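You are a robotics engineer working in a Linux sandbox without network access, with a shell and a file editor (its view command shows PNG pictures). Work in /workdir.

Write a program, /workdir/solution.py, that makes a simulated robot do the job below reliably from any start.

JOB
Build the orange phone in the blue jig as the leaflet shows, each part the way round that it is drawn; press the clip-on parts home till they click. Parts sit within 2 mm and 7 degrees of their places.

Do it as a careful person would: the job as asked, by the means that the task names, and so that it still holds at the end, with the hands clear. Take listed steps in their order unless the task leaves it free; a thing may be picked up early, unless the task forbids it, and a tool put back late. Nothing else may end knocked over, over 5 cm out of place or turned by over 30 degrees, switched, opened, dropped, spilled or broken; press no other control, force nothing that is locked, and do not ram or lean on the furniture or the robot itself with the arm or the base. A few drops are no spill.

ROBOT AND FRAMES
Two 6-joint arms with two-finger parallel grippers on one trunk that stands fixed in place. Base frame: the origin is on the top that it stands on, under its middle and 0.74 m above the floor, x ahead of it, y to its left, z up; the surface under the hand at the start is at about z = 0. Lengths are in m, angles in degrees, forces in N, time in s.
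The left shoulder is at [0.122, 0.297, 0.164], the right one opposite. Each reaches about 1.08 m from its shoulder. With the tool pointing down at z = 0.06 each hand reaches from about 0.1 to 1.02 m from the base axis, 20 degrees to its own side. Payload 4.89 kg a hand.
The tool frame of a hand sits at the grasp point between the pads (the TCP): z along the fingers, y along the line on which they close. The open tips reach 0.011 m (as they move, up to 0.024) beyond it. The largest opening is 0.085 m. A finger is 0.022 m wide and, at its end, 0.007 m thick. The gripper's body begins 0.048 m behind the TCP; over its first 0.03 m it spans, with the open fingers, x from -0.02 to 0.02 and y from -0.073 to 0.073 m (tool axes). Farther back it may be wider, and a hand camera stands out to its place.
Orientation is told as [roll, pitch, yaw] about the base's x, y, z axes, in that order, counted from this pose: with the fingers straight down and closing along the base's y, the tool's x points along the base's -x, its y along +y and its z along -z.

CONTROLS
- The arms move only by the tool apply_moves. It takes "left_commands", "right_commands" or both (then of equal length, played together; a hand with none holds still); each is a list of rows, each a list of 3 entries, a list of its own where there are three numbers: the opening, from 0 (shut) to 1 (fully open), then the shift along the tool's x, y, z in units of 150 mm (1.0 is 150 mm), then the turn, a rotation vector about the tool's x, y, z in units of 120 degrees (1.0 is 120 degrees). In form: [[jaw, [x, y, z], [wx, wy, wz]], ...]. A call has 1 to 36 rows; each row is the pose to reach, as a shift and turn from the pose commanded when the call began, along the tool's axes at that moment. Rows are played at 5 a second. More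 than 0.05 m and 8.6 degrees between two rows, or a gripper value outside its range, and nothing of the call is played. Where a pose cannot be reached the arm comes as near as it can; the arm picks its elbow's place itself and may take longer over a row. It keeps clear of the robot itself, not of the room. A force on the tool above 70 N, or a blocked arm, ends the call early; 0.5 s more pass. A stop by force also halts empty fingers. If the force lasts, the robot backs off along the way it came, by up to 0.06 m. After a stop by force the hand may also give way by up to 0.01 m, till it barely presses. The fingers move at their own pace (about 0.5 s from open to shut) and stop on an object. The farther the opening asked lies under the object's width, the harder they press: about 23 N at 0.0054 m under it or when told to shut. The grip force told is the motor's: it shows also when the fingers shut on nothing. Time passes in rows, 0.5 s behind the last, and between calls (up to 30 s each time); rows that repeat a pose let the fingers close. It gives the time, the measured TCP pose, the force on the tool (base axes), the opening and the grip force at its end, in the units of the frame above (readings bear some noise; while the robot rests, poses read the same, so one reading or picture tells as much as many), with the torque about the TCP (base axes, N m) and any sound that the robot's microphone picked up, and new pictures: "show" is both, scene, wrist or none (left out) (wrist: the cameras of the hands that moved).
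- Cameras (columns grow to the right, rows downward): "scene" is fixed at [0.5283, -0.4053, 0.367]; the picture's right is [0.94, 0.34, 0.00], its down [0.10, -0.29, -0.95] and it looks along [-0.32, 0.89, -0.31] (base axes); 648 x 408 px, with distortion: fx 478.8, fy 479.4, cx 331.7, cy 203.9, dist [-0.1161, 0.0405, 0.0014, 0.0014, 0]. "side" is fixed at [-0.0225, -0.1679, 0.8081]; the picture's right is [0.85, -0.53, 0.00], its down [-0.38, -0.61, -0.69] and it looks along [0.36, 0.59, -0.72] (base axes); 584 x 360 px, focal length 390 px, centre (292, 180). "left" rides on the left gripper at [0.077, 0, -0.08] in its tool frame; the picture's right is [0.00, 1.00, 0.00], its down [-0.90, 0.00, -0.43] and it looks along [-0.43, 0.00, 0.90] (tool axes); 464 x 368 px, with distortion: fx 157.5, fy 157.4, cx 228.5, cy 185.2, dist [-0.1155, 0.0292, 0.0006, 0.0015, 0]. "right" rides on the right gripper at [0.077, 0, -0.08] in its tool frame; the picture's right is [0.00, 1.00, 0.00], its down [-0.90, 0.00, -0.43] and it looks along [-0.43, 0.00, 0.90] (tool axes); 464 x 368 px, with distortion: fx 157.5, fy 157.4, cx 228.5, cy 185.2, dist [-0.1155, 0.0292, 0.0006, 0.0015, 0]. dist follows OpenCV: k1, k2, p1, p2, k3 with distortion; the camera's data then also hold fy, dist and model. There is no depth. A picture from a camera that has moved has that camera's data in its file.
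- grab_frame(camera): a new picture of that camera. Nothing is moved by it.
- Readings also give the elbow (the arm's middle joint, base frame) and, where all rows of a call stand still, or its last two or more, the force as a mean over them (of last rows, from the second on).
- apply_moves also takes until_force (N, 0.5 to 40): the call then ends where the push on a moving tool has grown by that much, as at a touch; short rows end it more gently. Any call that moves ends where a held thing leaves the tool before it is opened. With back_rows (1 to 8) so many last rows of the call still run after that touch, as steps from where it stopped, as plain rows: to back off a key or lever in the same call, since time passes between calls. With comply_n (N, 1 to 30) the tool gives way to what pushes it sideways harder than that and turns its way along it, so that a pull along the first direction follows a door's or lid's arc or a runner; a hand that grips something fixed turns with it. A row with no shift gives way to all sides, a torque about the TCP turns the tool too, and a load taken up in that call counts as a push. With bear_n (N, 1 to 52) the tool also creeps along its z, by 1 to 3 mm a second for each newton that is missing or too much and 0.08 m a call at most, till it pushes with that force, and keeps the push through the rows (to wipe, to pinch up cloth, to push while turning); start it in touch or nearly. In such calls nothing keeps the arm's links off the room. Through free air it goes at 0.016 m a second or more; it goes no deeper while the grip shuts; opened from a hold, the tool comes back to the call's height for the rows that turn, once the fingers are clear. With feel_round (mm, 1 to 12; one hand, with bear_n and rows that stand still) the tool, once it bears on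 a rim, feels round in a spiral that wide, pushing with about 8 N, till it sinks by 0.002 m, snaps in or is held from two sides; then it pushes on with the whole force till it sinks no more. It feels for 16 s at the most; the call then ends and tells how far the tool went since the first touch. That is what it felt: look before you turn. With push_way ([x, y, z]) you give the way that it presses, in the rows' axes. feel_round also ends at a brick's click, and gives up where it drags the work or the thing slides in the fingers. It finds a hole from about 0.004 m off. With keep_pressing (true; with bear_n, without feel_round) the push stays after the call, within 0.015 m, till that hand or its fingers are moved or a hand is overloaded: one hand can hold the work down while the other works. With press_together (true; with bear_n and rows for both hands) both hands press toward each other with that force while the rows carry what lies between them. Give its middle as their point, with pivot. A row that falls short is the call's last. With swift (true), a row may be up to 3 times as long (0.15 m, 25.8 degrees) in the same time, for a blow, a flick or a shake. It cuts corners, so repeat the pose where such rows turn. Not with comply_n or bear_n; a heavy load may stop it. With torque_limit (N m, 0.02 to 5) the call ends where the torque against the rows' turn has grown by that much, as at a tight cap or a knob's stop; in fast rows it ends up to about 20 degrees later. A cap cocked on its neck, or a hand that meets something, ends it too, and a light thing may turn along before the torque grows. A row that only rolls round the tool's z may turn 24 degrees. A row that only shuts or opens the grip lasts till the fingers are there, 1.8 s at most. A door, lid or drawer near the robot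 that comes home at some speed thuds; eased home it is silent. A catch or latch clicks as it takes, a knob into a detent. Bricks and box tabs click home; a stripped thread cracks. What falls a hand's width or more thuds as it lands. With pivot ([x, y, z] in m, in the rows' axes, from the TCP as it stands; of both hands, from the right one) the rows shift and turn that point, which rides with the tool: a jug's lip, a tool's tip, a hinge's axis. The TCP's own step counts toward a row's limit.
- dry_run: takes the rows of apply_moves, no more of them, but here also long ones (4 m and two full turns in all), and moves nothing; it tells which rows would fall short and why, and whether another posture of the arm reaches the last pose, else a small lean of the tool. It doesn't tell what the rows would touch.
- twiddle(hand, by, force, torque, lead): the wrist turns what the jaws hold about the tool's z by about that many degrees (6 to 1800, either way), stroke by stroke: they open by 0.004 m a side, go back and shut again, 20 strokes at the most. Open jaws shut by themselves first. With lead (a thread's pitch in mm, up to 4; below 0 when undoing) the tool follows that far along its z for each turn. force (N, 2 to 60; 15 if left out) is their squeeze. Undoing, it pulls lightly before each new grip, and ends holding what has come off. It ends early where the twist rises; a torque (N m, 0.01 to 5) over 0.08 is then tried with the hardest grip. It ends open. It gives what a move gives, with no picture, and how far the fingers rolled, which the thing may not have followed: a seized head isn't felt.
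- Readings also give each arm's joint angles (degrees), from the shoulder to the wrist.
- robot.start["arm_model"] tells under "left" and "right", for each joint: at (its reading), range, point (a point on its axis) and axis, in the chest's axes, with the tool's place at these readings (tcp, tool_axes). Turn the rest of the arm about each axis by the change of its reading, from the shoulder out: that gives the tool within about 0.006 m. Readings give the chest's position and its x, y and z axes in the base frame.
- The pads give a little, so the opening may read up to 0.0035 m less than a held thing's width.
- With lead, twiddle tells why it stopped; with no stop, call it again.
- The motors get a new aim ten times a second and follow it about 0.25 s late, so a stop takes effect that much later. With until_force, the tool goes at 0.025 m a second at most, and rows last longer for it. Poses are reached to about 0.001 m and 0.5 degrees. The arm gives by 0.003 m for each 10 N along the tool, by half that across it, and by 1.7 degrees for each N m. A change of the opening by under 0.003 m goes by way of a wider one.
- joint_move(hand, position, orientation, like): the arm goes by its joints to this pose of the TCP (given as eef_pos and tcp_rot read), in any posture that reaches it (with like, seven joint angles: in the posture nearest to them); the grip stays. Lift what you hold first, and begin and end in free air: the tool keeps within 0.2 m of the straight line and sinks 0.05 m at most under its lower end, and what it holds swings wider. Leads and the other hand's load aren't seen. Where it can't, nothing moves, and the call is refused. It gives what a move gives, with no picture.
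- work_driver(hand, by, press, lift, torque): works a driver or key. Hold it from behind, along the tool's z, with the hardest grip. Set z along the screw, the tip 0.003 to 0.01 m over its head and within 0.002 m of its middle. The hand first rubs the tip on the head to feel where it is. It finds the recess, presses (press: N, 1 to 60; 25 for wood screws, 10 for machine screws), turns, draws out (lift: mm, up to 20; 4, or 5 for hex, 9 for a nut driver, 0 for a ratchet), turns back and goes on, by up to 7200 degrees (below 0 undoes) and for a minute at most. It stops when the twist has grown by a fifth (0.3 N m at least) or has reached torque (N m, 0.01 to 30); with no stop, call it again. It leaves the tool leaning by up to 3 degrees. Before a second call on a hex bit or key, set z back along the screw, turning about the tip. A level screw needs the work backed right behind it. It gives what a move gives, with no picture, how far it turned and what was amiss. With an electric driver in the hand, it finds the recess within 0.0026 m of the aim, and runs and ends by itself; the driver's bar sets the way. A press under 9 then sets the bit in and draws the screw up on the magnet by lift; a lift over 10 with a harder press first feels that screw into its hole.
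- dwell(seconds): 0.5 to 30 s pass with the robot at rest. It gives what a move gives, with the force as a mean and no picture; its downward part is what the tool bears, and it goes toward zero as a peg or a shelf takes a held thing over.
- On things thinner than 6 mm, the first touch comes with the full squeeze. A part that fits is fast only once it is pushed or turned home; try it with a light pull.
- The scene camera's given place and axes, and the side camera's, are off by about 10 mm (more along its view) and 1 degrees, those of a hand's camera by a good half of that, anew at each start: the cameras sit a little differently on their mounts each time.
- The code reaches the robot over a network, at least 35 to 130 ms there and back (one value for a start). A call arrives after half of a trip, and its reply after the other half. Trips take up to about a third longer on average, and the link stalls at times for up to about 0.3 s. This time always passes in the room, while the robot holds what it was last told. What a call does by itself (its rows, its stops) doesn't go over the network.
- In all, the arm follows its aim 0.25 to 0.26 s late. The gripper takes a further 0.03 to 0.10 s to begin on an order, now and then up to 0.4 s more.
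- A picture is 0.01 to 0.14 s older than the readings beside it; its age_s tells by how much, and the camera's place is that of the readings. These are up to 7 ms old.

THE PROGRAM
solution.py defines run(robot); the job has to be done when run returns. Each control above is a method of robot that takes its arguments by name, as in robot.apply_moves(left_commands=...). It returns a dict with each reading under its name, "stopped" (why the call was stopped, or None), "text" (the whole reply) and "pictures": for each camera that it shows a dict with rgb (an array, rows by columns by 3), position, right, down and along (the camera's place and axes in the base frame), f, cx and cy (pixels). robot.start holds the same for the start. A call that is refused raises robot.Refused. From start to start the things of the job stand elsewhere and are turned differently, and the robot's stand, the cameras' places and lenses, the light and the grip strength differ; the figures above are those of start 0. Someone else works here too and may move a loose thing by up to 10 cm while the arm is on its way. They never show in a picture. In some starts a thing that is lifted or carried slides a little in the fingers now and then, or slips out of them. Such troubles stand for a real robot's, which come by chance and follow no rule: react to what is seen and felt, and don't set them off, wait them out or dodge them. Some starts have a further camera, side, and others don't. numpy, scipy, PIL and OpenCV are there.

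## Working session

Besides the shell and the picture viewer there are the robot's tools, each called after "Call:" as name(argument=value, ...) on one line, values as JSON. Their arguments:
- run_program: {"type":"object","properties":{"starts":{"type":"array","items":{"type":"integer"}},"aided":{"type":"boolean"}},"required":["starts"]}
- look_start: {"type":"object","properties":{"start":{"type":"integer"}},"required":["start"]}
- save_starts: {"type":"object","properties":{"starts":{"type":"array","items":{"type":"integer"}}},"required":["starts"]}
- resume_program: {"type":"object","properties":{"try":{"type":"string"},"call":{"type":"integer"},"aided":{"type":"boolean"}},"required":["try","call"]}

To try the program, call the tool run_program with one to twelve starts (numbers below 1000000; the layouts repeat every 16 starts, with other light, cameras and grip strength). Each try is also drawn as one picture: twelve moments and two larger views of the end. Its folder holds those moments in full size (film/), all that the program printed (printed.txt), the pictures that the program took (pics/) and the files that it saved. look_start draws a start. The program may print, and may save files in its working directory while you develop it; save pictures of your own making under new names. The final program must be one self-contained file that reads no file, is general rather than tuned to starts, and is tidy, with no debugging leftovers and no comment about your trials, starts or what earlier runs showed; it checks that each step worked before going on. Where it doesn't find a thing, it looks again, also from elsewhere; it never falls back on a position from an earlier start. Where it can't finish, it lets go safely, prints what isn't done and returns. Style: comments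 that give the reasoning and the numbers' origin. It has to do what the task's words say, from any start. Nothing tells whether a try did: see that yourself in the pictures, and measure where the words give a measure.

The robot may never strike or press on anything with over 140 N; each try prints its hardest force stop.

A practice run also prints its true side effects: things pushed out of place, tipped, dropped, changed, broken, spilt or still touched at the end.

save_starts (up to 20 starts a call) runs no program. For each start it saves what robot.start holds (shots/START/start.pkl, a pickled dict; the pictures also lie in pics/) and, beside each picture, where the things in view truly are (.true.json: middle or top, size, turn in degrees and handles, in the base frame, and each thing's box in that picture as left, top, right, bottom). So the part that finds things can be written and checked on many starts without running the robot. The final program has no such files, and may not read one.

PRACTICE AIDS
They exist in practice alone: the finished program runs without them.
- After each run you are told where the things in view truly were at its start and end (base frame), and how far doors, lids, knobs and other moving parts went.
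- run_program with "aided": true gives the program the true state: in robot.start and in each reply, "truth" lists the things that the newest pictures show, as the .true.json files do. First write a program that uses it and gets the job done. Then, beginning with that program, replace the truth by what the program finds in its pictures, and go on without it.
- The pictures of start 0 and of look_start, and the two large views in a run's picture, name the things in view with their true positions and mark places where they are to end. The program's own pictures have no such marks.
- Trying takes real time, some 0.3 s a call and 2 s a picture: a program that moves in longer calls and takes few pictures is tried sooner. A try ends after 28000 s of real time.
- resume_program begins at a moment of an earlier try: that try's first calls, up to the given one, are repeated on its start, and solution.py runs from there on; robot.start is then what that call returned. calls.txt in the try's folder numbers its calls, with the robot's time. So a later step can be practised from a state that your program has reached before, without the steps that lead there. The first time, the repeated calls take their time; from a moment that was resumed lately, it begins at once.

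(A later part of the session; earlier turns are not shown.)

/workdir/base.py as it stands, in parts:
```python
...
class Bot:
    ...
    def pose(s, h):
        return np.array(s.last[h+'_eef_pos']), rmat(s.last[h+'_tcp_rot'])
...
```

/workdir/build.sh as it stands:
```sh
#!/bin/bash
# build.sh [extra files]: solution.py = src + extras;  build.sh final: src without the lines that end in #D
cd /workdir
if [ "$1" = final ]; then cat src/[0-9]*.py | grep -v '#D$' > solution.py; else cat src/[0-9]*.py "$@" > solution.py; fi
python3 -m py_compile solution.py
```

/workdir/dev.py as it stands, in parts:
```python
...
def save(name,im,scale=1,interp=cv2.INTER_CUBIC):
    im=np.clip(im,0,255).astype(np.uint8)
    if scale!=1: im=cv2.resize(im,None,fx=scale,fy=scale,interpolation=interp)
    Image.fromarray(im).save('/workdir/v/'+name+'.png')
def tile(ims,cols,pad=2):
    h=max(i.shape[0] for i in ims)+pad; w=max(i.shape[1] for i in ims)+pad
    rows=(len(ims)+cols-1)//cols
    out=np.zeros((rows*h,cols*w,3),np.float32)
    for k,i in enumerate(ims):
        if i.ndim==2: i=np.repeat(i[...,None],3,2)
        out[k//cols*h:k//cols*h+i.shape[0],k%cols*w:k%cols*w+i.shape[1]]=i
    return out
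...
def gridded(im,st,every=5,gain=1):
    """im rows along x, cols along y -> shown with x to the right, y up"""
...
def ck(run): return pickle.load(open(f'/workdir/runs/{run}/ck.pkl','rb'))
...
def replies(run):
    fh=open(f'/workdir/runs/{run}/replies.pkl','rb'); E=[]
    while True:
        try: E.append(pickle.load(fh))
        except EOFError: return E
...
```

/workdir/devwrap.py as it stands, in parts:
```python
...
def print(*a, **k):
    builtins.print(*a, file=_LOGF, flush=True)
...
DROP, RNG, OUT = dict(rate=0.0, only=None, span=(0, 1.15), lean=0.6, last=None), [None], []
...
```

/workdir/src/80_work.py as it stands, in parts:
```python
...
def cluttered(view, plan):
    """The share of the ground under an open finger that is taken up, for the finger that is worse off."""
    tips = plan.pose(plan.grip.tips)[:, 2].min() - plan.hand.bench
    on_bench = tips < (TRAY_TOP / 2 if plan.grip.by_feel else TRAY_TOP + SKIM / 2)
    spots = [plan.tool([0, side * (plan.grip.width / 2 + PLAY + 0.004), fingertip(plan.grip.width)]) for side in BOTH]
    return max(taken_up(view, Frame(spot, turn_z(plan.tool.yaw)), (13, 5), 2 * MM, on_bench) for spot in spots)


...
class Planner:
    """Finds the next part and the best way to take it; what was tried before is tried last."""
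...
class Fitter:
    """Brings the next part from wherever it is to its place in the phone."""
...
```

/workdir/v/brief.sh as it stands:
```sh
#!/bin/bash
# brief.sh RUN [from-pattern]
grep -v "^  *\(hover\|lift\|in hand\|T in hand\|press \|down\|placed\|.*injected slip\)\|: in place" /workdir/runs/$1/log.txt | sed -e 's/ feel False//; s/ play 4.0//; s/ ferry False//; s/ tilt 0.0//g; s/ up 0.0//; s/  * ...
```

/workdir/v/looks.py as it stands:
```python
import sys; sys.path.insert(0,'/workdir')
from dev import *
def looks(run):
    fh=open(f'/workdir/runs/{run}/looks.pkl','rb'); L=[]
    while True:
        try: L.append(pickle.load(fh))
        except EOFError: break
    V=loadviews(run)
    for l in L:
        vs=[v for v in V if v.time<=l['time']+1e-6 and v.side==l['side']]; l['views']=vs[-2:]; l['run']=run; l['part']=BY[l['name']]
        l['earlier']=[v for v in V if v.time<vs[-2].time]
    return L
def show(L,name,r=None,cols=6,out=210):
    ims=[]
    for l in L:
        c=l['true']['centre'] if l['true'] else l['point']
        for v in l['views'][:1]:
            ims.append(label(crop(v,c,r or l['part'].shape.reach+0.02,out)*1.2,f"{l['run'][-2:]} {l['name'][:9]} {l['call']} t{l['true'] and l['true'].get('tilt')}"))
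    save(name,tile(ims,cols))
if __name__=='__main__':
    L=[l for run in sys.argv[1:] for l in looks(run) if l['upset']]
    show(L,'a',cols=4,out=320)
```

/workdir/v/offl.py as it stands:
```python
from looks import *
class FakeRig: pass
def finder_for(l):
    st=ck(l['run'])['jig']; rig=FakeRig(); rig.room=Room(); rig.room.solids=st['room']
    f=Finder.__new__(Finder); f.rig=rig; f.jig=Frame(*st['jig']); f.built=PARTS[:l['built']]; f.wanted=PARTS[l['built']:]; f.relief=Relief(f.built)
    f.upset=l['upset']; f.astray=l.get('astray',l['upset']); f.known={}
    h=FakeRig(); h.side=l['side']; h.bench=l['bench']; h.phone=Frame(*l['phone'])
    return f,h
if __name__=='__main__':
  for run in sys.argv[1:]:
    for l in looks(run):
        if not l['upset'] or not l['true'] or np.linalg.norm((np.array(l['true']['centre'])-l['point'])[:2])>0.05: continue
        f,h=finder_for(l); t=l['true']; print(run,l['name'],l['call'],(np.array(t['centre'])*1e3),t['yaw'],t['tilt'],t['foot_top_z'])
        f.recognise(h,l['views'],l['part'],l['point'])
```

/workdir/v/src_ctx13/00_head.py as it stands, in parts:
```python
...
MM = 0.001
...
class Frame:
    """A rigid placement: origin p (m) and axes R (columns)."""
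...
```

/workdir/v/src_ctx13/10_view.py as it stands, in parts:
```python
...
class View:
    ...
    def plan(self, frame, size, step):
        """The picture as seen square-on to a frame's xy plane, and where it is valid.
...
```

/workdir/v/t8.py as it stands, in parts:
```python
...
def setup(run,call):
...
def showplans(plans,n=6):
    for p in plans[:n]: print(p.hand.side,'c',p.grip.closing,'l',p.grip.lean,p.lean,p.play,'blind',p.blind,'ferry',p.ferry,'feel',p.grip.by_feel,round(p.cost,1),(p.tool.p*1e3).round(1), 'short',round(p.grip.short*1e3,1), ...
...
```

```bash
cd /workdir && awk '/^== square shield/{f=1} /^== card reader/{f=0} f' runs/047_start110/log.txt | grep -v "^  *\(hover\|lift\|in hand\|press \|T in\)" | cut -c1-170 | head -16; cat > v/a5.py <<'EOF'
from t8 import *
run='047_start110'
L=[l for l in looks(run) if l['name']=='card reader']
l,f,hand,seen=setup(run,L[0]['call']); P=Planner(f)
plans=sorted([p for h in P.hands for p in P.plans(h,seen)],key=lambda p:p.cost)
for p in plans[:14]:
    showplans([p],1); print('      clutter',round(cluttered(seen.view,p),2))
patch=Frame([*seen.pose.p[:2],0.0095],np.eye(3))
ims=[gridded(v.plan(patch,(321,321),0.25*MM)[0],0.25*MM,10,1.2) for v in l['views']]
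save('a',tile(ims,2),1.5)
EOF
cd v; python3 a5.py
```

```text
== square shield: call 524 t 872 cpu 58
square shield: in place, clicked home
      T lies [251. 531.   8.] yaw -42.0 tilt 0 z [0.006, 0.01] asked [252. 533.] jig [-196.  -80.] call 530
  left seen [0: [250.4 531.6   5. ] 138 tilt 0.0 0.80 0.84]
  card reader: the left hand stays 6 mm short: stopped in row 2 (left hand): the force on the tool changed by as much as was asked; the commanded pose now lies on the row
      T lies [251. 531.   8.] yaw -42.0 tilt 0 z [0.006, 0.01] asked [250. 532.] jig [-196.  -80.] call 543
  left seen [0: [250.5 531.9   5. ] 139 tilt 0.0 0.83 0.84] [1: [271.9 520.3   5. ] 170 tilt 0.0 0.38 0.57] [2: [272.2 520.5   5. ] 170 tilt 0.0 0.56 0.61]
  grip s0 c180 l12>12 feel False play 4.0 tips 0.6 up 6.7 short 1.4 cost 1.4 ferry False left: w -4.1 f 0.1 [ 0.12  0.18 -0.21]
  card reader: the fingers stand 9.7 mm apart instead of 13.8
      T lies [251. 531.   8.] yaw -42.0 tilt 0 z [0.006, 0.01] asked [250. 532.] jig [-196.  -80.] call 560
  left seen [0: [250.  531.8   5. ] 138 tilt 0.0 0.71 0.80] [1: [278.8 555.6   5. ] 171 tilt 0.0 0.38 0.53] [2: [272.1 519.3  -0.8] 173 tilt 0.0 0.52 0.57]
  card reader: no clear way for the left arm to [0.26 0.53 0.05]
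      T lies [251. 531.   8.] yaw -42.0 tilt 0 z [0.006, 0.01] asked [250. 532.] jig [-196.  -80.] call 565
  left seen [0: [250.1 531.7   5. ] 138 tilt 0.0 0.88 0.88] [1: [278.4 557.4   5. ] 171 tilt 0.0 0.42 0.55] [2: [271.9 519.7   5. ] 171 tilt 0.0 0.45 0.53]
  grip s0 c90 l32>32 feel False play 4.0 tips 0.6 up 0.0 short 4.5 cost 3.8 ferry True left: w 0.0 f 22.7 [ 0.23 -0.07  0.13]
  down [ 0.59 -0.37 -0.18] [-0.56 -0.03  2.68] []
  left seen [0: [250.4 531.6   5. ] 138 tilt 0.0 0.80 0.84]
left c 0 l -12 -12 0.004 blind False ferry False feel False -0.8 [248.3 529.2  31.5] short 1.4 False
      clutter 0.14
left c 180 l 12 12 0.004 blind False ferry False feel False -0.7 [248.3 529.2  31.5] short 1.4 False
      clutter 0.14
left c 0 l -22 -22 0.004 blind False ferry False feel False -0.6 [250.3 531.5  32.1] short 1.5 False
      clutter 0.09
left c 180 l 22 22 0.004 blind False ferry False feel False -0.5 [250.3 531.5  32.1] short 1.5 False
      clutter 0.09
left c 0 l -32 -32 0.004 blind False ferry False feel False 0.4 [253.4 535.   31.9] short 1.6 False
      clutter 0.15
left c 180 l 32 32 0.004 blind False ferry False feel False 0.4 [253.4 535.   31.9] short 1.6 False
      clutter 0.15
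left c 0 l -12 -12 0.004 blind False ferry True feel False 3.4 [248.3 529.2  31.5] short 1.4 False
      clutter 0.14
left c 180 l 12 12 0.004 blind False ferry True feel False 3.4 [248.3 529.2  31.5] short 1.4 False
      clutter 0.14
left c 0 l -22 -22 0.004 blind False ferry True feel False 3.5 [250.3 531.5  32.1] short 1.5 False
      clutter 0.09
left c 180 l 22 22 0.004 blind False ferry True feel False 3.5 [250.3 531.5  32.1] short 1.5 False
      clutter 0.09
left c 90 l 22 22 0.004 blind False ferry True feel False 3.7 [251.4 530.7  32.1] short 4.4 False
      clutter 0.12
left c 90 l 32 32 0.004 blind False ferry True feel False 3.7 [254.9 527.7  31.9] short 4.5 False
      clutter 0.09
left c 270 l -22 -22 0.004 blind False ferry True feel False 3.8 [251.4 530.7  32.1] short 4.4 False
      clutter 0.12
left c 180 l -12 -12 0.004 blind False ferry True feel False 3.9 [248.3 529.2  31.5] short 4.0 False
      clutter 0.14
```

View /workdir/v/a.png

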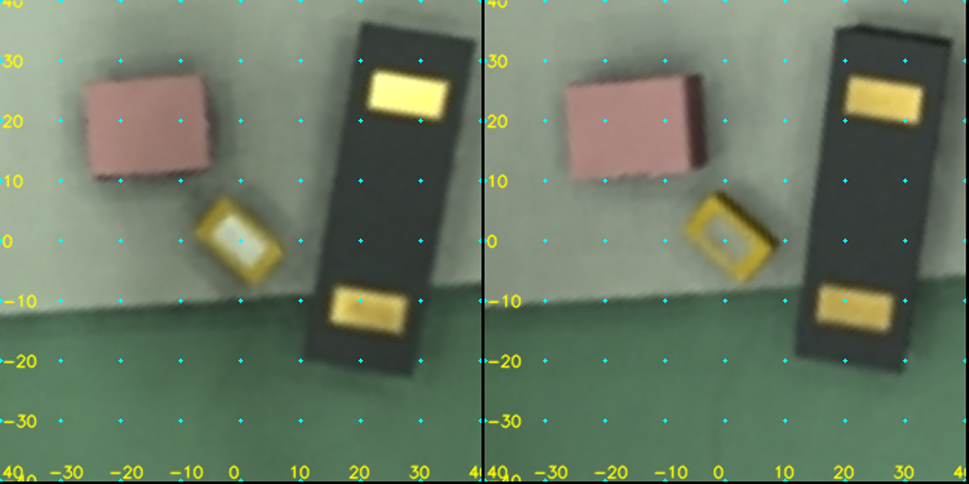

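```bash
cd /workdir && cat > x_drop.py <<'EOF'
DROP.update(rate=0.08, span=(0, 1.0), lean=0.4)
_fit_in3 = Fitter.fit_in
def _rated(self):
    DROP['rate'] = {'link strip': 0.5, 'battery': 0.2, 'copper shield': 0.2}.get(self.part.name, 0.07)
    return _fit_in3(self)
Fitter.fit_in = _rated
EOF
./build.sh devwrap.py x_drop.py
```

```text
(no output)
```

Call:
run_program(starts=[118,119,120,121,122,123,124,125,126,127,128,129], aided=true)

```text
start 118: the program ran to its end; ended at 1935 s after 1216 calls; force stops 0; side effects: none; picture: runs/049_start118/film.png
truly, at the start (base frame, m): phone frame middle [0.216, 0.386, 0.017], turned -89.0 degrees; earpiece middle [0.249, -0.24, 0.016], turned -103.0 degrees; selfie camera middle [0.37, -0.265, 0.016], turned -103.0 degrees; headphone jack middle [0.188, -0.227, 0.016], turned -103.0 degrees; loudspeaker middle [0.201, -0.167, 0.016], turned -98.0 degrees; vibration motor middle [0.322, -0.192, 0.015], turned -101.0 degrees; green main board middle [0.218, 0.259, 0.015], turned -87.0 degrees; blue port board middle [0.314, 0.216, 0.015], turned -93.0 degrees; teal battery middle [0.31, 0.426, 0.016], turned -85.0 degrees; fingerprint reader middle [0.309, -0.253, 0.015], turned -104.0 degrees; main camera middle [0.213, -0.106, 0.016], turned -103.0 degrees; wide camera middle [0.395, -0.144, 0.016], turned -100.0 degrees; square shield middle [0.274, -0.119, 0.015], turned -105.0 degrees; copper shield middle [0.383, -0.205, 0.015], turned -105.0 degrees; card reader middle [0.366, -0.236, 0.008], turned 15.0 degrees; orange link strip middle [0.409, 0.243, 0.013], turned -86.0 degrees
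truly, at the end (base frame, m): phone frame middle [0.28, 0.035, 0.02], turned -90.0 degrees; loudspeaker middle [0.297, -0.019, 0.022], turned -90.0 degrees; green main board middle [0.281, 0.065, 0.023], turned -90.0 degrees; blue port board middle [0.277, -0.019, 0.023], turned -90.0 degrees; teal battery middle [0.28, 0.018, 0.022], turned -90.0 degrees; fingerprint reader middle [0.28, 0.056, 0.031], turned -103.0 degrees; main camera middle [0.297, 0.075, 0.025], turned -89.0 degrees; square shield middle [0.287, 0.057, 0.024], turned -90.0 degrees; orange link strip middle [0.27, 0.019, 0.025], turned -91.0 degrees; large bracket middle [0.28, 0.065, 0.025], turned -90.0 degrees; small bracket middle [0.28, -0.018, 0.024], turned -91.0 degrees; orange back cover middle [0.28, 0.035, 0.026], turned -90.0 degrees; camera bezel middle [0.289, 0.075, 0.034], turned -91.0 degrees; narrow parts board middle [0.292, -0.186, 0.007], turned -102.0 degrees; leaflet middle [0.573, 0.132, 0.133], turned -90.0 degrees; wide parts board middle [0.312, 0.326, 0.007], turned -89.0 degrees
battery 7; link strip 4
The phone is built.

start 119: the program ran to its end; ended at 1182 s after 685 calls; force stops 0; side effects: none; picture: runs/049_start119/film.png
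truly, at the start (base frame, m): phone frame middle [0.179, 0.671, 0.017], turned -73.0 degrees; earpiece middle [0.221, 0.038, 0.016], turned -76.0 degrees; selfie camera middle [0.341, 0.07, 0.016], turned -76.0 degrees; headphone jack middle [0.161, 0.022, 0.016], turned -76.0 degrees; loudspeaker middle [0.145, 0.082, 0.016], turned -71.0 degrees; vibration motor middle [0.265, 0.114, 0.015], turned -74.0 degrees; green main board middle [0.215, 0.549, 0.015], turned -72.0 degrees; blue port board middle [0.319, 0.533, 0.015], turned -78.0 degrees; teal battery middle [0.26, 0.734, 0.016], turned -70.0 degrees; fingerprint reader middle [0.281, 0.054, 0.015], turned -77.0 degrees; main camera middle [0.129, 0.142, 0.016], turned -76.0 degrees; wide camera middle [0.309, 0.19, 0.016], turned -74.0 degrees; square shield middle [0.189, 0.158, 0.015], turned -78.0 degrees; copper shield middle [0.325, 0.13, 0.015], turned -79.0 degrees; card reader middle [0.144, 0.292, 0.002], turned -38.0 degrees; orange link strip middle [0.403, 0.583, 0.013], turned -71.0 degrees
truly, at the end (base frame, m): phone frame middle [0.33, 0.335, 0.02], turned -90.0 degrees; earpiece middle [0.331, 0.393, 0.022], turned -90.0 degrees; headphone jack middle [0.313, 0.392, 0.022], turned -90.0 degrees; loudspeaker middle [0.347, 0.281, 0.022], turned -90.0 degrees; teal battery middle [0.26, 0.734, 0.016], turned -70.0 degrees; fingerprint reader middle [0.286, 0.049, 0.015], turned -80.0 degrees; main camera middle [0.138, 0.143, 0.016], turned -79.0 degrees; square shield middle [0.199, 0.156, 0.015], turned -81.0 degrees; copper shield middle [0.333, 0.122, 0.015], turned -81.0 degrees; orange link strip middle [0.403, 0.583, 0.013], turned -71.0 degrees; large bracket middle [0.246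, 0.349, 0.005], turned -9.0 degrees; small bracket middle [0.407, 0.315, 0.009], turned -54.0 degrees; orange back cover middle [0.419, 0.741, 0.012], turned 11.0 degrees; camera bezel middle [0.212, 0.096, 0.015], turned -78.0 degrees; open pink phone middle [0.452, -0.37, 0.017], turned -86.0 degrees; green silicone pad middle [0.36, -0.37, 0.016], turned -91.0 degrees
  the wide camera is not to be found
wide camera 5 FAILED
Not done: wide camera, main camera, square shield, card reader, copper shield, battery, link strip, large bracket, small bracket, fingerprint reader, back cover, camera cover

start 120: the program ran to its end; ended at 1677 s after 999 calls; force stops 0; side effects: none; picture: runs/049_start120/film.png
truly, at the start (base frame, m): phone frame middle [0.259, 0.294, 0.017], turned -93.0 degrees; earpiece middle [0.282, -0.388, 0.016], turned -106.0 degrees; selfie camera middle [0.402, -0.419, 0.016], turned -106.0 degrees; headphone jack middle [0.222, -0.372, 0.016], turned -105.0 degrees; loudspeaker middle [0.237, -0.312, 0.016], turned -101.0 degrees; vibration motor middle [0.357, -0.343, 0.015], turned -103.0 degrees; green main board middle [0.253, 0.167, 0.015], turned -92.0 degrees; blue port board middle [0.345, 0.118, 0.015], turned -97.0 degrees; teal battery middle [0.356, 0.327, 0.016], turned -89.0 degrees; fingerprint reader middle [0.342, -0.403, 0.015], turned -107.0 degrees; main camera middle [0.253, -0.252, 0.016], turned -106.0 degrees; wide camera middle [0.433, -0.299, 0.016], turned -103.0 degrees; square shield middle [0.313, -0.268, 0.015], turned -107.0 degrees; copper shield middle [0.417, -0.359, 0.015], turned -108.0 degrees; card reader middle [0.463, -0.189, 0.002], turned -56.0 degrees; orange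 link strip middle [0.441, 0.138, 0.013], turned -90.0 degrees
truly, at the end (base frame, m): phone frame middle [0.33, -0.065, 0.02], turned -90.0 degrees; earpiece middle [0.33, -0.006, 0.022], turned -90.0 degrees; headphone jack middle [0.313, -0.007, 0.022], turned -90.0 degrees; loudspeaker middle [0.347, -0.119, 0.022], turned -90.0 degrees; vibration motor middle [0.311, -0.119, 0.022], turned -104.0 degrees; green main board middle [0.331, -0.036, 0.023], turned -90.0 degrees; blue port board middle [0.327, -0.119, 0.023], turned -90.0 degrees; teal battery middle [0.33, -0.082, 0.022], turned -90.0 degrees; fingerprint reader middle [0.336, -0.086, 0.027], turned 82.0 degrees; main camera middle [0.347, -0.025, 0.025], turned 0.0 degrees; square shield middle [0.337, -0.044, 0.024], turned -90.0 degrees; orange link strip middle [0.32, -0.082, 0.025], turned -90.0 degrees; large bracket middle [0.33, -0.035, 0.025], turned -90.0 degrees; small bracket middle [0.33, -0.118, 0.024], turned 90.0 degrees; orange back cover middle [0.479, 0.257, 0.014], turned -30.0 degrees; camera bezel middle [0.297, -0.328, 0.015], turned -105.0 degrees
  the fingerprint reader is not to be found
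main camera 4; battery 2; fingerprint reader 1 FAILED
Not done: fingerprint reader, back cover, camera cover

start 121: the program ran to its end; ended at 1462 s after 932 calls; force stops 0; side effects: none; picture: runs/049_start121/film.png
truly, at the start (base frame, m): phone frame middle [0.18, 0.311, 0.017], turned -87.0 degrees; earpiece middle [0.335, -0.345, 0.016], turned -91.0 degrees; selfie camera middle [0.459, -0.344, 0.016], turned -91.0 degrees; headphone jack middle [0.273, -0.345, 0.016], turned -90.0 degrees; loudspeaker middle [0.273, -0.283, 0.016], turned -86.0 degrees; vibration motor middle [0.397, -0.282, 0.015], turned -88.0 degrees; green main board middle [0.185, 0.184, 0.015], turned -86.0 degrees; blue port board middle [0.282, 0.143, 0.015], turned -92.0 degrees; teal battery middle [0.273, 0.353, 0.016], turned -84.0 degrees; fingerprint reader middle [0.397, -0.344, 0.015], turned -92.0 degrees; main camera middle [0.272, -0.221, 0.016], turned -91.0 degrees; wide camera middle [0.458, -0.22, 0.016], turned -88.0 degrees; square shield middle [0.334, -0.221, 0.015], turned -92.0 degrees; copper shield middle [0.459, -0.282, 0.015], turned -93.0 degrees; card reader middle [0.147, -0.117, 0.002], turned 81.0 degrees; orange link strip middle [0.376, 0.172, 0.013], turned -85.0 degrees
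truly, at the end (base frame, m): phone frame middle [0.33, -0.065, 0.02], turned -90.0 degrees; earpiece middle [0.33, -0.006, 0.022], turned -90.0 degrees; selfie camera middle [0.347, -0.006, 0.022], turned -90.0 degrees; headphone jack middle [0.313, -0.007, 0.022], turned -90.0 degrees; loudspeaker middle [0.347, -0.119, 0.022], turned -90.0 degrees; green main board middle [0.33, -0.035, 0.023], turned -90.0 degrees; blue port board middle [0.328, -0.119, 0.023], turned -90.0 degrees; teal battery middle [0.33, -0.082, 0.022], turned -90.0 degrees; fingerprint reader middle [0.33, -0.044, 0.031], turned -92.0 degrees; main camera middle [0.346, -0.025, 0.025], turned -90.0 degrees; wide camera middle [0.33, -0.025, 0.025], turned -89.0 degrees; square shield middle [0.337, -0.043, 0.024], turned -90.0 degrees; card reader middle [0.321, -0.044, 0.024], turned 91.0 degrees; orange link strip middle [0.32, -0.082, 0.025], turned -90.0 degrees; large bracket middle [0.33, -0.035, 0.025], turned -90.0 degrees; small bracket middle [0.33, -0.118, 0.024], turned 90.0 degrees

The phone is built.

start 122: the program ran to its end; ended at 1307 s after 894 calls; force stops 0; side effects: none; picture: runs/049_start122/film.png
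truly, at the start (base frame, m): phone frame middle [0.269, 0.382, 0.017], turned -90.0 degrees; earpiece middle [0.184, -0.259, 0.016], turned -104.0 degrees; selfie camera middle [0.305, -0.286, 0.016], turned -104.0 degrees; headphone jack middle [0.123, -0.245, 0.016], turned -103.0 degrees; loudspeaker middle [0.137, -0.185, 0.016], turned -99.0 degrees; vibration motor middle [0.258, -0.212, 0.015], turned -101.0 degrees; green main board middle [0.268, 0.255, 0.015], turned -89.0 degrees; blue port board middle [0.363, 0.209, 0.015], turned -94.0 degrees; teal battery middle [0.364, 0.419, 0.016], turned -86.0 degrees; fingerprint reader middle [0.244, -0.272, 0.015], turned -105.0 degrees; main camera middle [0.15, -0.124, 0.016], turned -104.0 degrees; wide camera middle [0.332, -0.165, 0.016], turned -101.0 degrees; square shield middle [0.211, -0.138, 0.015], turned -105.0 degrees; copper shield middle [0.318, -0.225, 0.015], turned -106.0 degrees; card reader middle [0.327, 0.184, 0.008], turned -91.0 degrees; orange link strip middle [0.458, 0.234, 0.013], turned -88.0 degrees
truly, at the end (base frame, m): phone frame middle [0.33, 0.035, 0.02], turned -90.0 degrees; loudspeaker middle [0.347, -0.02, 0.022], turned -90.0 degrees; green main board middle [0.33, 0.064, 0.023], turned -90.0 degrees; blue port board middle [0.327, -0.02, 0.023], turned -90.0 degrees; teal battery middle [0.33, 0.018, 0.022], turned -90.0 degrees; fingerprint reader middle [0.33, 0.055, 0.031], turned -104.0 degrees; main camera middle [0.347, 0.075, 0.025], turned -90.0 degrees; square shield middle [0.337, 0.056, 0.024], turned -89.0 degrees; orange link strip middle [0.32, 0.018, 0.025], turned -90.0 degrees; large bracket middle [0.33, 0.064, 0.025], turned -90.0 degrees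; small bracket middle [0.33, -0.019, 0.024], turned -90.0 degrees; orange back cover middle [0.33, 0.035, 0.026], turned -90.0 degrees; camera bezel middle [0.339, 0.075, 0.034], turned -90.0 degrees; narrow parts board middle [0.227, -0.205, 0.007], turned -102.0 degrees; leaflet middle [0.611, 0.016, 0.133], turned -90.0 degrees; wide parts board middle [0.363, 0.319, 0.007], turned -90.0 degrees
wide camera 2
The phone is built.

start 123: the program ran to its end; ended at 2173 s after 1420 calls; force stops 0; side effects: none; picture: runs/049_start123/film.png
truly, at the start (base frame, m): phone frame middle [0.193, 0.276, 0.017], turned -73.0 degrees; earpiece middle [0.25, -0.371, 0.016], turned -88.0 degrees; selfie camera middle [0.374, -0.364, 0.016], turned -88.0 degrees; headphone jack middle [0.188, -0.374, 0.016], turned -88.0 degrees; loudspeaker middle [0.185, -0.312, 0.016], turned -83.0 degrees; vibration motor middle [0.308, -0.306, 0.015], turned -86.0 degrees; green main board middle [0.23, 0.154, 0.015], turned -72.0 degrees; blue port board middle [0.334, 0.139, 0.015], turned -77.0 degrees; teal battery middle [0.273, 0.34, 0.016], turned -69.0 degrees; fingerprint reader middle [0.312, -0.367, 0.015], turned -89.0 degrees; main camera middle [0.181, -0.25, 0.016], turned -88.0 degrees; wide camera middle [0.367, -0.24, 0.016], turned -86.0 degrees; square shield middle [0.243, -0.247, 0.015], turned -90.0 degrees; copper shield middle [0.37, -0.302, 0.015], turned -91.0 degrees; card reader middle [0.423, -0.142, 0.002], turned -96.0 degrees; orange link strip middle [0.418, 0.19, 0.013], turned -71.0 degrees
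truly, at the end (base frame, m): phone frame middle [0.33, -0.065, 0.02], turned -90.0 degrees; loudspeaker middle [0.347, -0.119, 0.022], turned -90.0 degrees; green main board middle [0.33, -0.036, 0.023], turned -90.0 degrees; blue port board middle [0.328, -0.119, 0.023], turned -90.0 degrees; teal battery middle [0.33, -0.082, 0.022], turned -90.0 degrees; fingerprint reader middle [0.33, -0.045, 0.031], turned -89.0 degrees; square shield middle [0.337, -0.044, 0.024], turned -89.0 degrees; orange link strip middle [0.32, -0.082, 0.025], turned -90.0 degrees; large bracket middle [0.33, -0.036, 0.025], turned -89.0 degrees; small bracket middle [0.33, -0.119, 0.024], turned 90.0 degrees; orange back cover middle [0.33, -0.065, 0.026], turned -90.0 degrees; camera bezel middle [0.339, -0.025, 0.034], turned -90.0 degrees; narrow parts board middle [0.277, -0.307, 0.007], turned -87.0 degrees; leaflet middle [0.616, -0.079, 0.133], turned -91.0 degrees
vibration motor 2; copper shield 4; link strip 2
The phone is built.

start 124: the program ran to its end; ended at 1672 s after 1031 calls; force stops 0; side effects: none; picture: runs/049_start124/film.png
truly, at the start (base frame, m): phone frame middle [0.216, 0.32, 0.017], turned -91.0 degrees; earpiece middle [0.326, -0.388, 0.016], turned -89.0 degrees; selfie camera middle [0.449, -0.382, 0.016], turned -88.0 degrees; headphone jack middle [0.264, -0.391, 0.016], turned -88.0 degrees; loudspeaker middle [0.261, -0.329, 0.016], turned -84.0 degrees; vibration motor middle [0.385, -0.323, 0.015], turned -86.0 degrees; green main board middle [0.214, 0.193, 0.015], turned -90.0 degrees; blue port board middle [0.308, 0.147, 0.015], turned -95.0 degrees; teal battery middle [0.312, 0.357, 0.016], turned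 -87.0 degrees; fingerprint reader middle [0.388, -0.385, 0.015], turned -90.0 degrees; main camera middle [0.258, -0.267, 0.016], turned -89.0 degrees; wide camera middle [0.444, -0.258, 0.016], turned -86.0 degrees; square shield middle [0.32, -0.264, 0.015], turned -90.0 degrees; copper shield middle [0.447, -0.32, 0.015], turned -91.0 degrees; card reader middle [0.133, -0.2, 0.002], turned 67.0 degrees; orange link strip middle [0.404, 0.17, 0.013], turned -88.0 degrees
truly, at the end (base frame, m): phone frame middle [0.33, -0.065, 0.02], turned -90.0 degrees; loudspeaker middle [0.347, -0.119, 0.022], turned -90.0 degrees; green main board middle [0.33, -0.036, 0.023], turned -90.0 degrees; teal battery middle [0.33, -0.082, 0.022], turned -90.0 degrees; fingerprint reader middle [0.33, -0.044, 0.031], turned -89.0 degrees; main camera middle [0.347, -0.025, 0.025], turned -90.0 degrees; square shield middle [0.337, -0.044, 0.024], turned -90.0 degrees; large bracket middle [0.33, -0.035, 0.025], turned -90.0 degrees; orange back cover middle [0.33, -0.065, 0.026], turned -90.0 degrees; camera bezel middle [0.339, -0.025, 0.034], turned -90.0 degrees; narrow parts board middle [0.354, -0.324, 0.007], turned -87.0 degrees; leaflet middle [0.599, -0.079, 0.133], turned -91.0 degrees; wide parts board middle [0.31, 0.257, 0.007], turned -91.0 degrees
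main board 8; battery 3; back cover 2
The phone is built.

start 125: the program ran to its end; ended at 1495 s after 1029 calls; force stops 0; side effects: none; picture: runs/049_start125/film.png
truly, at the start (base frame, m): phone frame middle [0.225, 0.588, 0.017], turned -99.0 degrees; earpiece middle [0.193, -0.113, 0.016], turned -80.0 degrees; selfie camera middle [0.314, -0.09, 0.016], turned -80.0 degrees; headphone jack middle [0.132, -0.125, 0.016], turned -80.0 degrees; loudspeaker middle [0.12, -0.064, 0.016], turned -75.0 degrees; vibration motor middle [0.242, -0.041, 0.015], turned -78.0 degrees; green main board middle [0.204, 0.462, 0.015], turned -98.0 degrees; blue port board middle [0.29, 0.402, 0.015], turned -103.0 degrees; teal battery middle [0.325, 0.61, 0.016], turned -96.0 degrees; fingerprint reader middle [0.254, -0.102, 0.015], turned -82.0 degrees; main camera middle [0.108, -0.003, 0.016], turned -81.0 degrees; wide camera middle [0.291, 0.032, 0.016], turned -78.0 degrees; square shield middle [0.169, 0.008, 0.015], turned -82.0 degrees; copper shield middle [0.303, -0.029, 0.015], turned -83.0 degrees; card reader middle [0.483, 0.129, 0.002], turned 164.0 degrees; orange link strip middle [0.388, 0.411, 0.013], turned -97.0 degrees
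truly, at the end (base frame, m): phone frame middle [0.33, 0.185, 0.02], turned -90.0 degrees; green main board middle [0.33, 0.214, 0.023], turned -90.0 degrees; teal battery middle [0.33, 0.168, 0.022], turned -90.0 degrees; fingerprint reader middle [0.33, 0.205, 0.031], turned -80.0 degrees; orange link strip middle [0.32, 0.168, 0.025], turned -90.0 degrees; large bracket middle [0.33, 0.214, 0.025], turned -89.0 degrees; small bracket middle [0.33, 0.131, 0.024], turned -89.0 degrees; orange back cover middle [0.33, 0.185, 0.026], turned -90.0 degrees; camera bezel middle [0.339, 0.225, 0.034], turned -90.0 degrees; leaflet middle [0.612, 0.194, 0.133], turned -90.0 degrees; narrow parts board middle [0.211, -0.047, 0.007], turned -79.0 degrees; wide parts board middle [0.309, 0.511, 0.007], turned -99.0 degrees; open pink phone middle [0.452, -0.52, 0.017], turned -86.0 degrees
headphone jack 2
The phone is built.

start 126: the program ran to its end; ended at 1213 s after 789 calls; force stops 0; side effects: none; picture: runs/049_start126/film.png
truly, at the start (base frame, m): phone frame middle [0.129, 0.715, 0.017], turned -86.0 degrees; earpiece middle [0.251, 0.013, 0.016], turned -68.0 degrees; selfie camera middle [0.364, 0.062, 0.016], turned -68.0 degrees; headphone jack middle [0.194, -0.012, 0.016], turned -68.0 degrees; loudspeaker middle [0.169, 0.045, 0.016], turned -63.0 degrees; vibration motor middle [0.283, 0.094, 0.015], turned -66.0 degrees; green main board middle [0.137, 0.588, 0.015], turned -85.0 degrees; blue port board middle [0.235, 0.55, 0.015], turned -90.0 degrees; teal battery middle [0.221, 0.759, 0.016], turned -82.0 degrees; fingerprint reader middle [0.307, 0.037, 0.015], turned -69.0 degrees; main camera middle [0.145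, 0.102, 0.016], turned -68.0 degrees; wide camera middle [0.315, 0.176, 0.016], turned -65.0 degrees; square shield middle [0.202, 0.127, 0.015], turned -70.0 degrees; copper shield middle [0.34, 0.119, 0.015], turned -70.0 degrees; card reader middle [0.251, 0.531, 0.008], turned -42.0 degrees; orange link strip middle [0.328, 0.581, 0.013], turned -83.0 degrees
truly, at the end (base frame, m): phone frame middle [0.33, 0.335, 0.02], turned -90.0 degrees; earpiece middle [0.33, 0.394, 0.022], turned -90.0 degrees; selfie camera middle [0.347, 0.394, 0.022], turned -90.0 degrees; headphone jack middle [0.313, 0.393, 0.022], turned -90.0 degrees; loudspeaker middle [0.347, 0.281, 0.022], turned -90.0 degrees; vibration motor middle [0.311, 0.281, 0.022], turned -65.0 degrees; green main board middle [0.331, 0.365, 0.023], turned -90.0 degrees; blue port board middle [0.327, 0.282, 0.023], turned -91.0 degrees; teal battery middle [0.33, 0.319, 0.022], turned -90.0 degrees; fingerprint reader middle [0.307, 0.037, 0.015], turned -69.0 degrees; main camera middle [0.347, 0.375, 0.025], turned -90.0 degrees; wide camera middle [0.331, 0.375, 0.025], turned -91.0 degrees; square shield middle [0.337, 0.357, 0.024], turned -90.0 degrees; copper shield middle [0.315, 0.372, 0.024], turned -90.0 degrees; card reader middle [0.321, 0.356, 0.024], turned -91.0 degrees; orange link strip middle [0.331, 0.425, 0.013], turned -59.0 degrees
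link strip 1 FAILED
Not done: link strip, large bracket, small bracket, fingerprint reader, back cover, camera cover

start 127: the program ran to its end; ended at 1504 s after 951 calls; force stops 0; side effects: none; picture: runs/049_start127/film.png
truly, at the start (base frame, m): phone frame middle [0.239, 0.246, 0.017], turned -84.0 degrees; earpiece middle [0.291, -0.425, 0.016], turned -67.0 degrees; selfie camera middle [0.403, -0.373, 0.016], turned -66.0 degrees; headphone jack middle [0.234, -0.451, 0.016], turned -66.0 degrees; loudspeaker middle [0.208, -0.394, 0.016], turned -61.0 degrees; vibration motor middle [0.321, -0.343, 0.015], turned -64.0 degrees; green main board middle [0.251, 0.119, 0.015], turned -83.0 degrees; blue port board middle [0.35, 0.084, 0.015], turned -88.0 degrees; teal battery middle [0.33, 0.293, 0.016], turned -81.0 degrees; fingerprint reader middle [0.347, -0.399, 0.015], turned -68.0 degrees; main camera middle [0.183, -0.338, 0.016], turned -67.0 degrees; wide camera middle [0.352, -0.261, 0.016], turned -64.0 degrees; square shield middle [0.239, -0.312, 0.015], turned -68.0 degrees; copper shield middle [0.378, -0.317, 0.015], turned -69.0 degrees; orange link strip middle [0.442, 0.118, 0.013], turned -82.0 degrees; large bracket middle [0.264, -0.1, 0.01], turned 165.0 degrees
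truly, at the end (base frame, m): phone frame middle [0.33, -0.065, 0.02], turned -90.0 degrees; loudspeaker middle [0.347, -0.119, 0.022], turned -90.0 degrees; green main board middle [0.331, -0.035, 0.023], turned -90.0 degrees; blue port board middle [0.327, -0.119, 0.023], turned -90.0 degrees; teal battery middle [0.33, -0.082, 0.022], turned -90.0 degrees; fingerprint reader middle [0.33, -0.045, 0.031], turned -68.0 degrees; square shield middle [0.337, -0.043, 0.024], turned -90.0 degrees; orange link strip middle [0.32, -0.082, 0.025], turned -89.0 degrees; large bracket middle [0.33, -0.036, 0.025], turned -90.0 degrees; small bracket middle [0.33, -0.119, 0.024], turned -90.0 degrees; orange back cover middle [0.33, -0.065, 0.026], turned -90.0 degrees; camera bezel middle [0.339, -0.025, 0.034], turned -91.0 degrees; narrow parts board middle [0.293, -0.356, 0.007], turned -65.0 degrees; leaflet middle [0.613, -0.072, 0.133], turned -88.0 degrees; wide parts board middle [0.34, 0.193, 0.007], turned -84.0 degrees
main camera 3; link strip 2
The phone is built.

start 128: the program ran to its end; ended at 1556 s after 913 calls; force stops 0; side effects: none; picture: runs/049_start128/film.png
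truly, at the start (base frame, m): phone frame middle [0.224, 0.846, 0.017], turned -97.0 degrees; earpiece middle [0.159, 0.139, 0.016], turned -126.0 degrees; selfie camera middle [0.26, 0.067, 0.016], turned -126.0 degrees; headphone jack middle [0.108, 0.175, 0.016], turned -126.0 degrees; loudspeaker middle [0.144, 0.225, 0.016], turned -121.0 degrees; vibration motor middle [0.245, 0.154, 0.015], turned -124.0 degrees; green main board middle [0.207, 0.72, 0.015], turned -96.0 degrees; blue port board middle [0.295, 0.663, 0.015], turned -102.0 degrees; teal battery middle [0.323, 0.871, 0.016], turned -94.0 degrees; fingerprint reader middle [0.21, 0.103, 0.015], turned -128.0 degrees; main camera middle [0.18, 0.276, 0.016], turned -127.0 degrees; wide camera middle [0.332, 0.169, 0.016], turned -124.0 degrees; square shield middle [0.231, 0.24, 0.015], turned -128.0 degrees; copper shield middle [0.296, 0.118, 0.015], turned -129.0 degrees; card reader middle [0.614, 0.176, 0.002], turned 17.0 degrees; orange link strip middle [0.392, 0.675, 0.013], turned -95.0 degrees
truly, at the end (base frame, m): phone frame middle [0.33, 0.435, 0.02], turned -90.0 degrees; earpiece middle [0.331, 0.494, 0.022], turned -90.0 degrees; selfie camera middle [0.347, 0.494, 0.022], turned -90.0 degrees; headphone jack middle [0.314, 0.493, 0.022], turned -90.0 degrees; loudspeaker middle [0.347, 0.381, 0.022], turned -90.0 degrees; vibration motor middle [0.311, 0.381, 0.022], turned -124.0 degrees; green main board middle [0.331, 0.464, 0.023], turned -90.0 degrees; blue port board middle [0.328, 0.381, 0.023], turned -90.0 degrees; teal battery middle [0.33, 0.418, 0.022], turned -90.0 degrees; fingerprint reader middle [0.21, 0.103, 0.015], turned -128.0 degrees; main camera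 middle [0.347, 0.475, 0.025], turned -179.0 degrees; wide camera middle [0.331, 0.475, 0.025], turned -91.0 degrees; square shield middle [0.337, 0.456, 0.024], turned -90.0 degrees; copper shield middle [0.315, 0.472, 0.024], turned -90.0 degrees; card reader middle [0.321, 0.456, 0.024], turned -91.0 degrees; orange link strip middle [0.32, 0.418, 0.025], turned -91.0 degrees
  the large bracket is not to be found
link strip 3; large bracket 0 FAILED
Not done: large bracket, small bracket, fingerprint reader, back cover, camera cover

start 129: the program ran to its end; ended at 1154 s after 740 calls; force stops 0; side effects: none; picture: runs/049_start129/film.png
truly, at the start (base frame, m): phone frame middle [0.267, 0.404, 0.017], turned -88.0 degrees; earpiece middle [0.315, -0.236, 0.016], turned -73.0 degrees; selfie camera middle [0.433, -0.197, 0.016], turned -73.0 degrees; headphone jack middle [0.256, -0.255, 0.016], turned -73.0 degrees; loudspeaker middle [0.237, -0.196, 0.016], turned -68.0 degrees; vibration motor middle [0.355, -0.158, 0.015], turned -71.0 degrees; green main board middle [0.269, 0.277, 0.015], turned -87.0 degrees; blue port board middle [0.365, 0.234, 0.015], turned -93.0 degrees; teal battery middle [0.361, 0.444, 0.016], turned -85.0 degrees; fingerprint reader middle [0.374, -0.217, 0.015], turned -74.0 degrees; wide camera middle [0.394, -0.079, 0.016], turned -70.0 degrees; square shield middle [0.276, -0.118, 0.015], turned -75.0 degrees; copper shield middle [0.414, -0.138, 0.015], turned -75.0 degrees; card reader middle [0.248, 0.17, 0.002], turned 82.0 degrees; orange link strip middle [0.46, 0.261, 0.013], turned -86.0 degrees; large bracket middle [0.426, 0.556, 0.005], turned 105.0 degrees
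truly, at the end (base frame, m): phone frame middle [0.33, 0.085, 0.02], turned -90.0 degrees; loudspeaker middle [0.347, 0.031, 0.022], turned -90.0 degrees; green main board middle [0.331, 0.115, 0.023], turned -90.0 degrees; blue port board middle [0.327, 0.031, 0.023], turned -89.0 degrees; teal battery middle [0.33, 0.068, 0.022], turned -90.0 degrees; fingerprint reader middle [0.374, -0.217, 0.015], turned -74.0 degrees; square shield middle [0.337, 0.107, 0.024], turned -91.0 degrees; orange link strip middle [0.363, 0.117, 0.022], turned -2.0 degrees; large bracket middle [0.426, 0.556, 0.005], turned 105.0 degrees; small bracket middle [0.449, 0.014, 0.005], turned 178.0 degrees; orange back cover middle [0.476, 0.444, 0.013], turned 91.0 degrees; camera bezel middle [0.296, -0.177, 0.015], turned -72.0 degrees; leaflet middle [0.619, 0.085, 0.133], turned -90.0 degrees; narrow parts board middle [0.325, -0.167, 0.007], turned -72.0 degrees
  the link strip is not to be found
link strip 1 FAILED
Not done: link strip, large bracket, small bracket, fingerprint reader, back cover, camera cover
```

```bash
cd /workdir
v/brief.sh 049_start128 | awk '/^== battery/{f=1} f' | cut -c1-150; python3 - <<'EOF'
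import sys; sys.path.insert(0,'/workdir/v')
from looks import *
for run in ('049_start128','045_start96'):
    st=ck(run)['jig']; print(run,[(np.round(p*1e3),round(y)) for p,y in st['leads']['large bracket']][:5], st['walls'][:2])
    for n,tag,kw,r in replies(run):
        tr=r.get('truth') or []; tr=tr.get('things',tr) if isinstance(tr,dict) else tr
        t=[t for t in tr if t['name'].endswith('large bracket')]
        if t:
            key=(tuple(t[0]['centre']),t[0]['yaw'],t[0].get('tilt'))
            if key!=globals().get('last') and tag!='large bracket' or globals().get('last') is None: print(n,tag,key)
            last=key
    last=None
EOF
```

```text
== battery: call 695 t 1163 cpu 94
 T lies [392. 675. 13.] yaw -95 tilt 0 z [0.012, 0.014]  jig [-240. 62.] call 701
 left seen [0: [394. 675.1 11.4] 85 0.52 0.65]
 grip s0 c203.5 l0>0 tips -1.6 short 3.3 cost -2 left: w 0.5
 INJECT link strip at [322. 419. 54.] call 721
 the fingers stand 71 mm apart instead of 75.8
 change 0.11 median 0.01 at [328. 429. 23.]
 T lies [323. 433. 27.] yaw -86 tilt 1 z [0.025, 0.029]  jig [ 2. -7.] call 731
 left seen [0: [324.5 433.2 24.4] 94 0.59 0.67]
 grip s0 c270 l0>0 feel True tips 0 up -0.7 short 1.8 cost 8.3 ferry True left: w -0.3
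 T lies [399. 270. 1.] yaw -46 tilt 0 z [0, 0.003]  jig [165. 69.] call 753
 left seen [0: [400.3 269.9 -0.4] 134 0.87 0.88]
 grip s0 c203.5 l0>0 feel True tips 0 up -3.6 short 1.7 cost 1.1 left: w 0.1
 T placed [ 0.3 0.5 -1.6] yaw 0 tilt 0
== link strip: call 792 t 1301 cpu 100
 left seen [0: [211. 381.7 -0.4] -166 0.91 0.89]
 large bracket: it does not show where it was seen
 left seen
 left seen
 left seen [0: [176.2 488.7 -4.4] 118 tilt 15.7 0.33 0.34]
 that is the small bracket 0.87 0.89
 left seen
 left seen [0: [176.7 491.6 -7.9] 121 tilt 10.5 0.45 0.38]
 that is the small bracket 0.89 0.90
 left seen [0: [178.6 489.6 -5.3] 117 tilt 10.2 0.30 0.34]
 that is the small bracket 0.83 0.87
 T lies [117. 415. 5.] yaw 169 tilt 0 z [0, 0.011]  jig [ 20. -213.] call 910
 left seen
 the large bracket is not to be found
== large bracket: call 910 t 1549 cpu 175
Not done: large bracket, small bracket, fingerprint reader, back cover, camera cover
049_start128 [(array([207., 383.,  12.]), 193), (array([173., 494.,  12.]), 103)] (np.float64(1.032), np.float64(0.738))
6 survey ((0.21, 0.381, 0.005), -166.0, 0)
045_start96 [(array([211., 379.,  12.]), 193), (array([172., 495.,  12.]), 103)] (np.float64(1.036), np.float64(0.738))
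```

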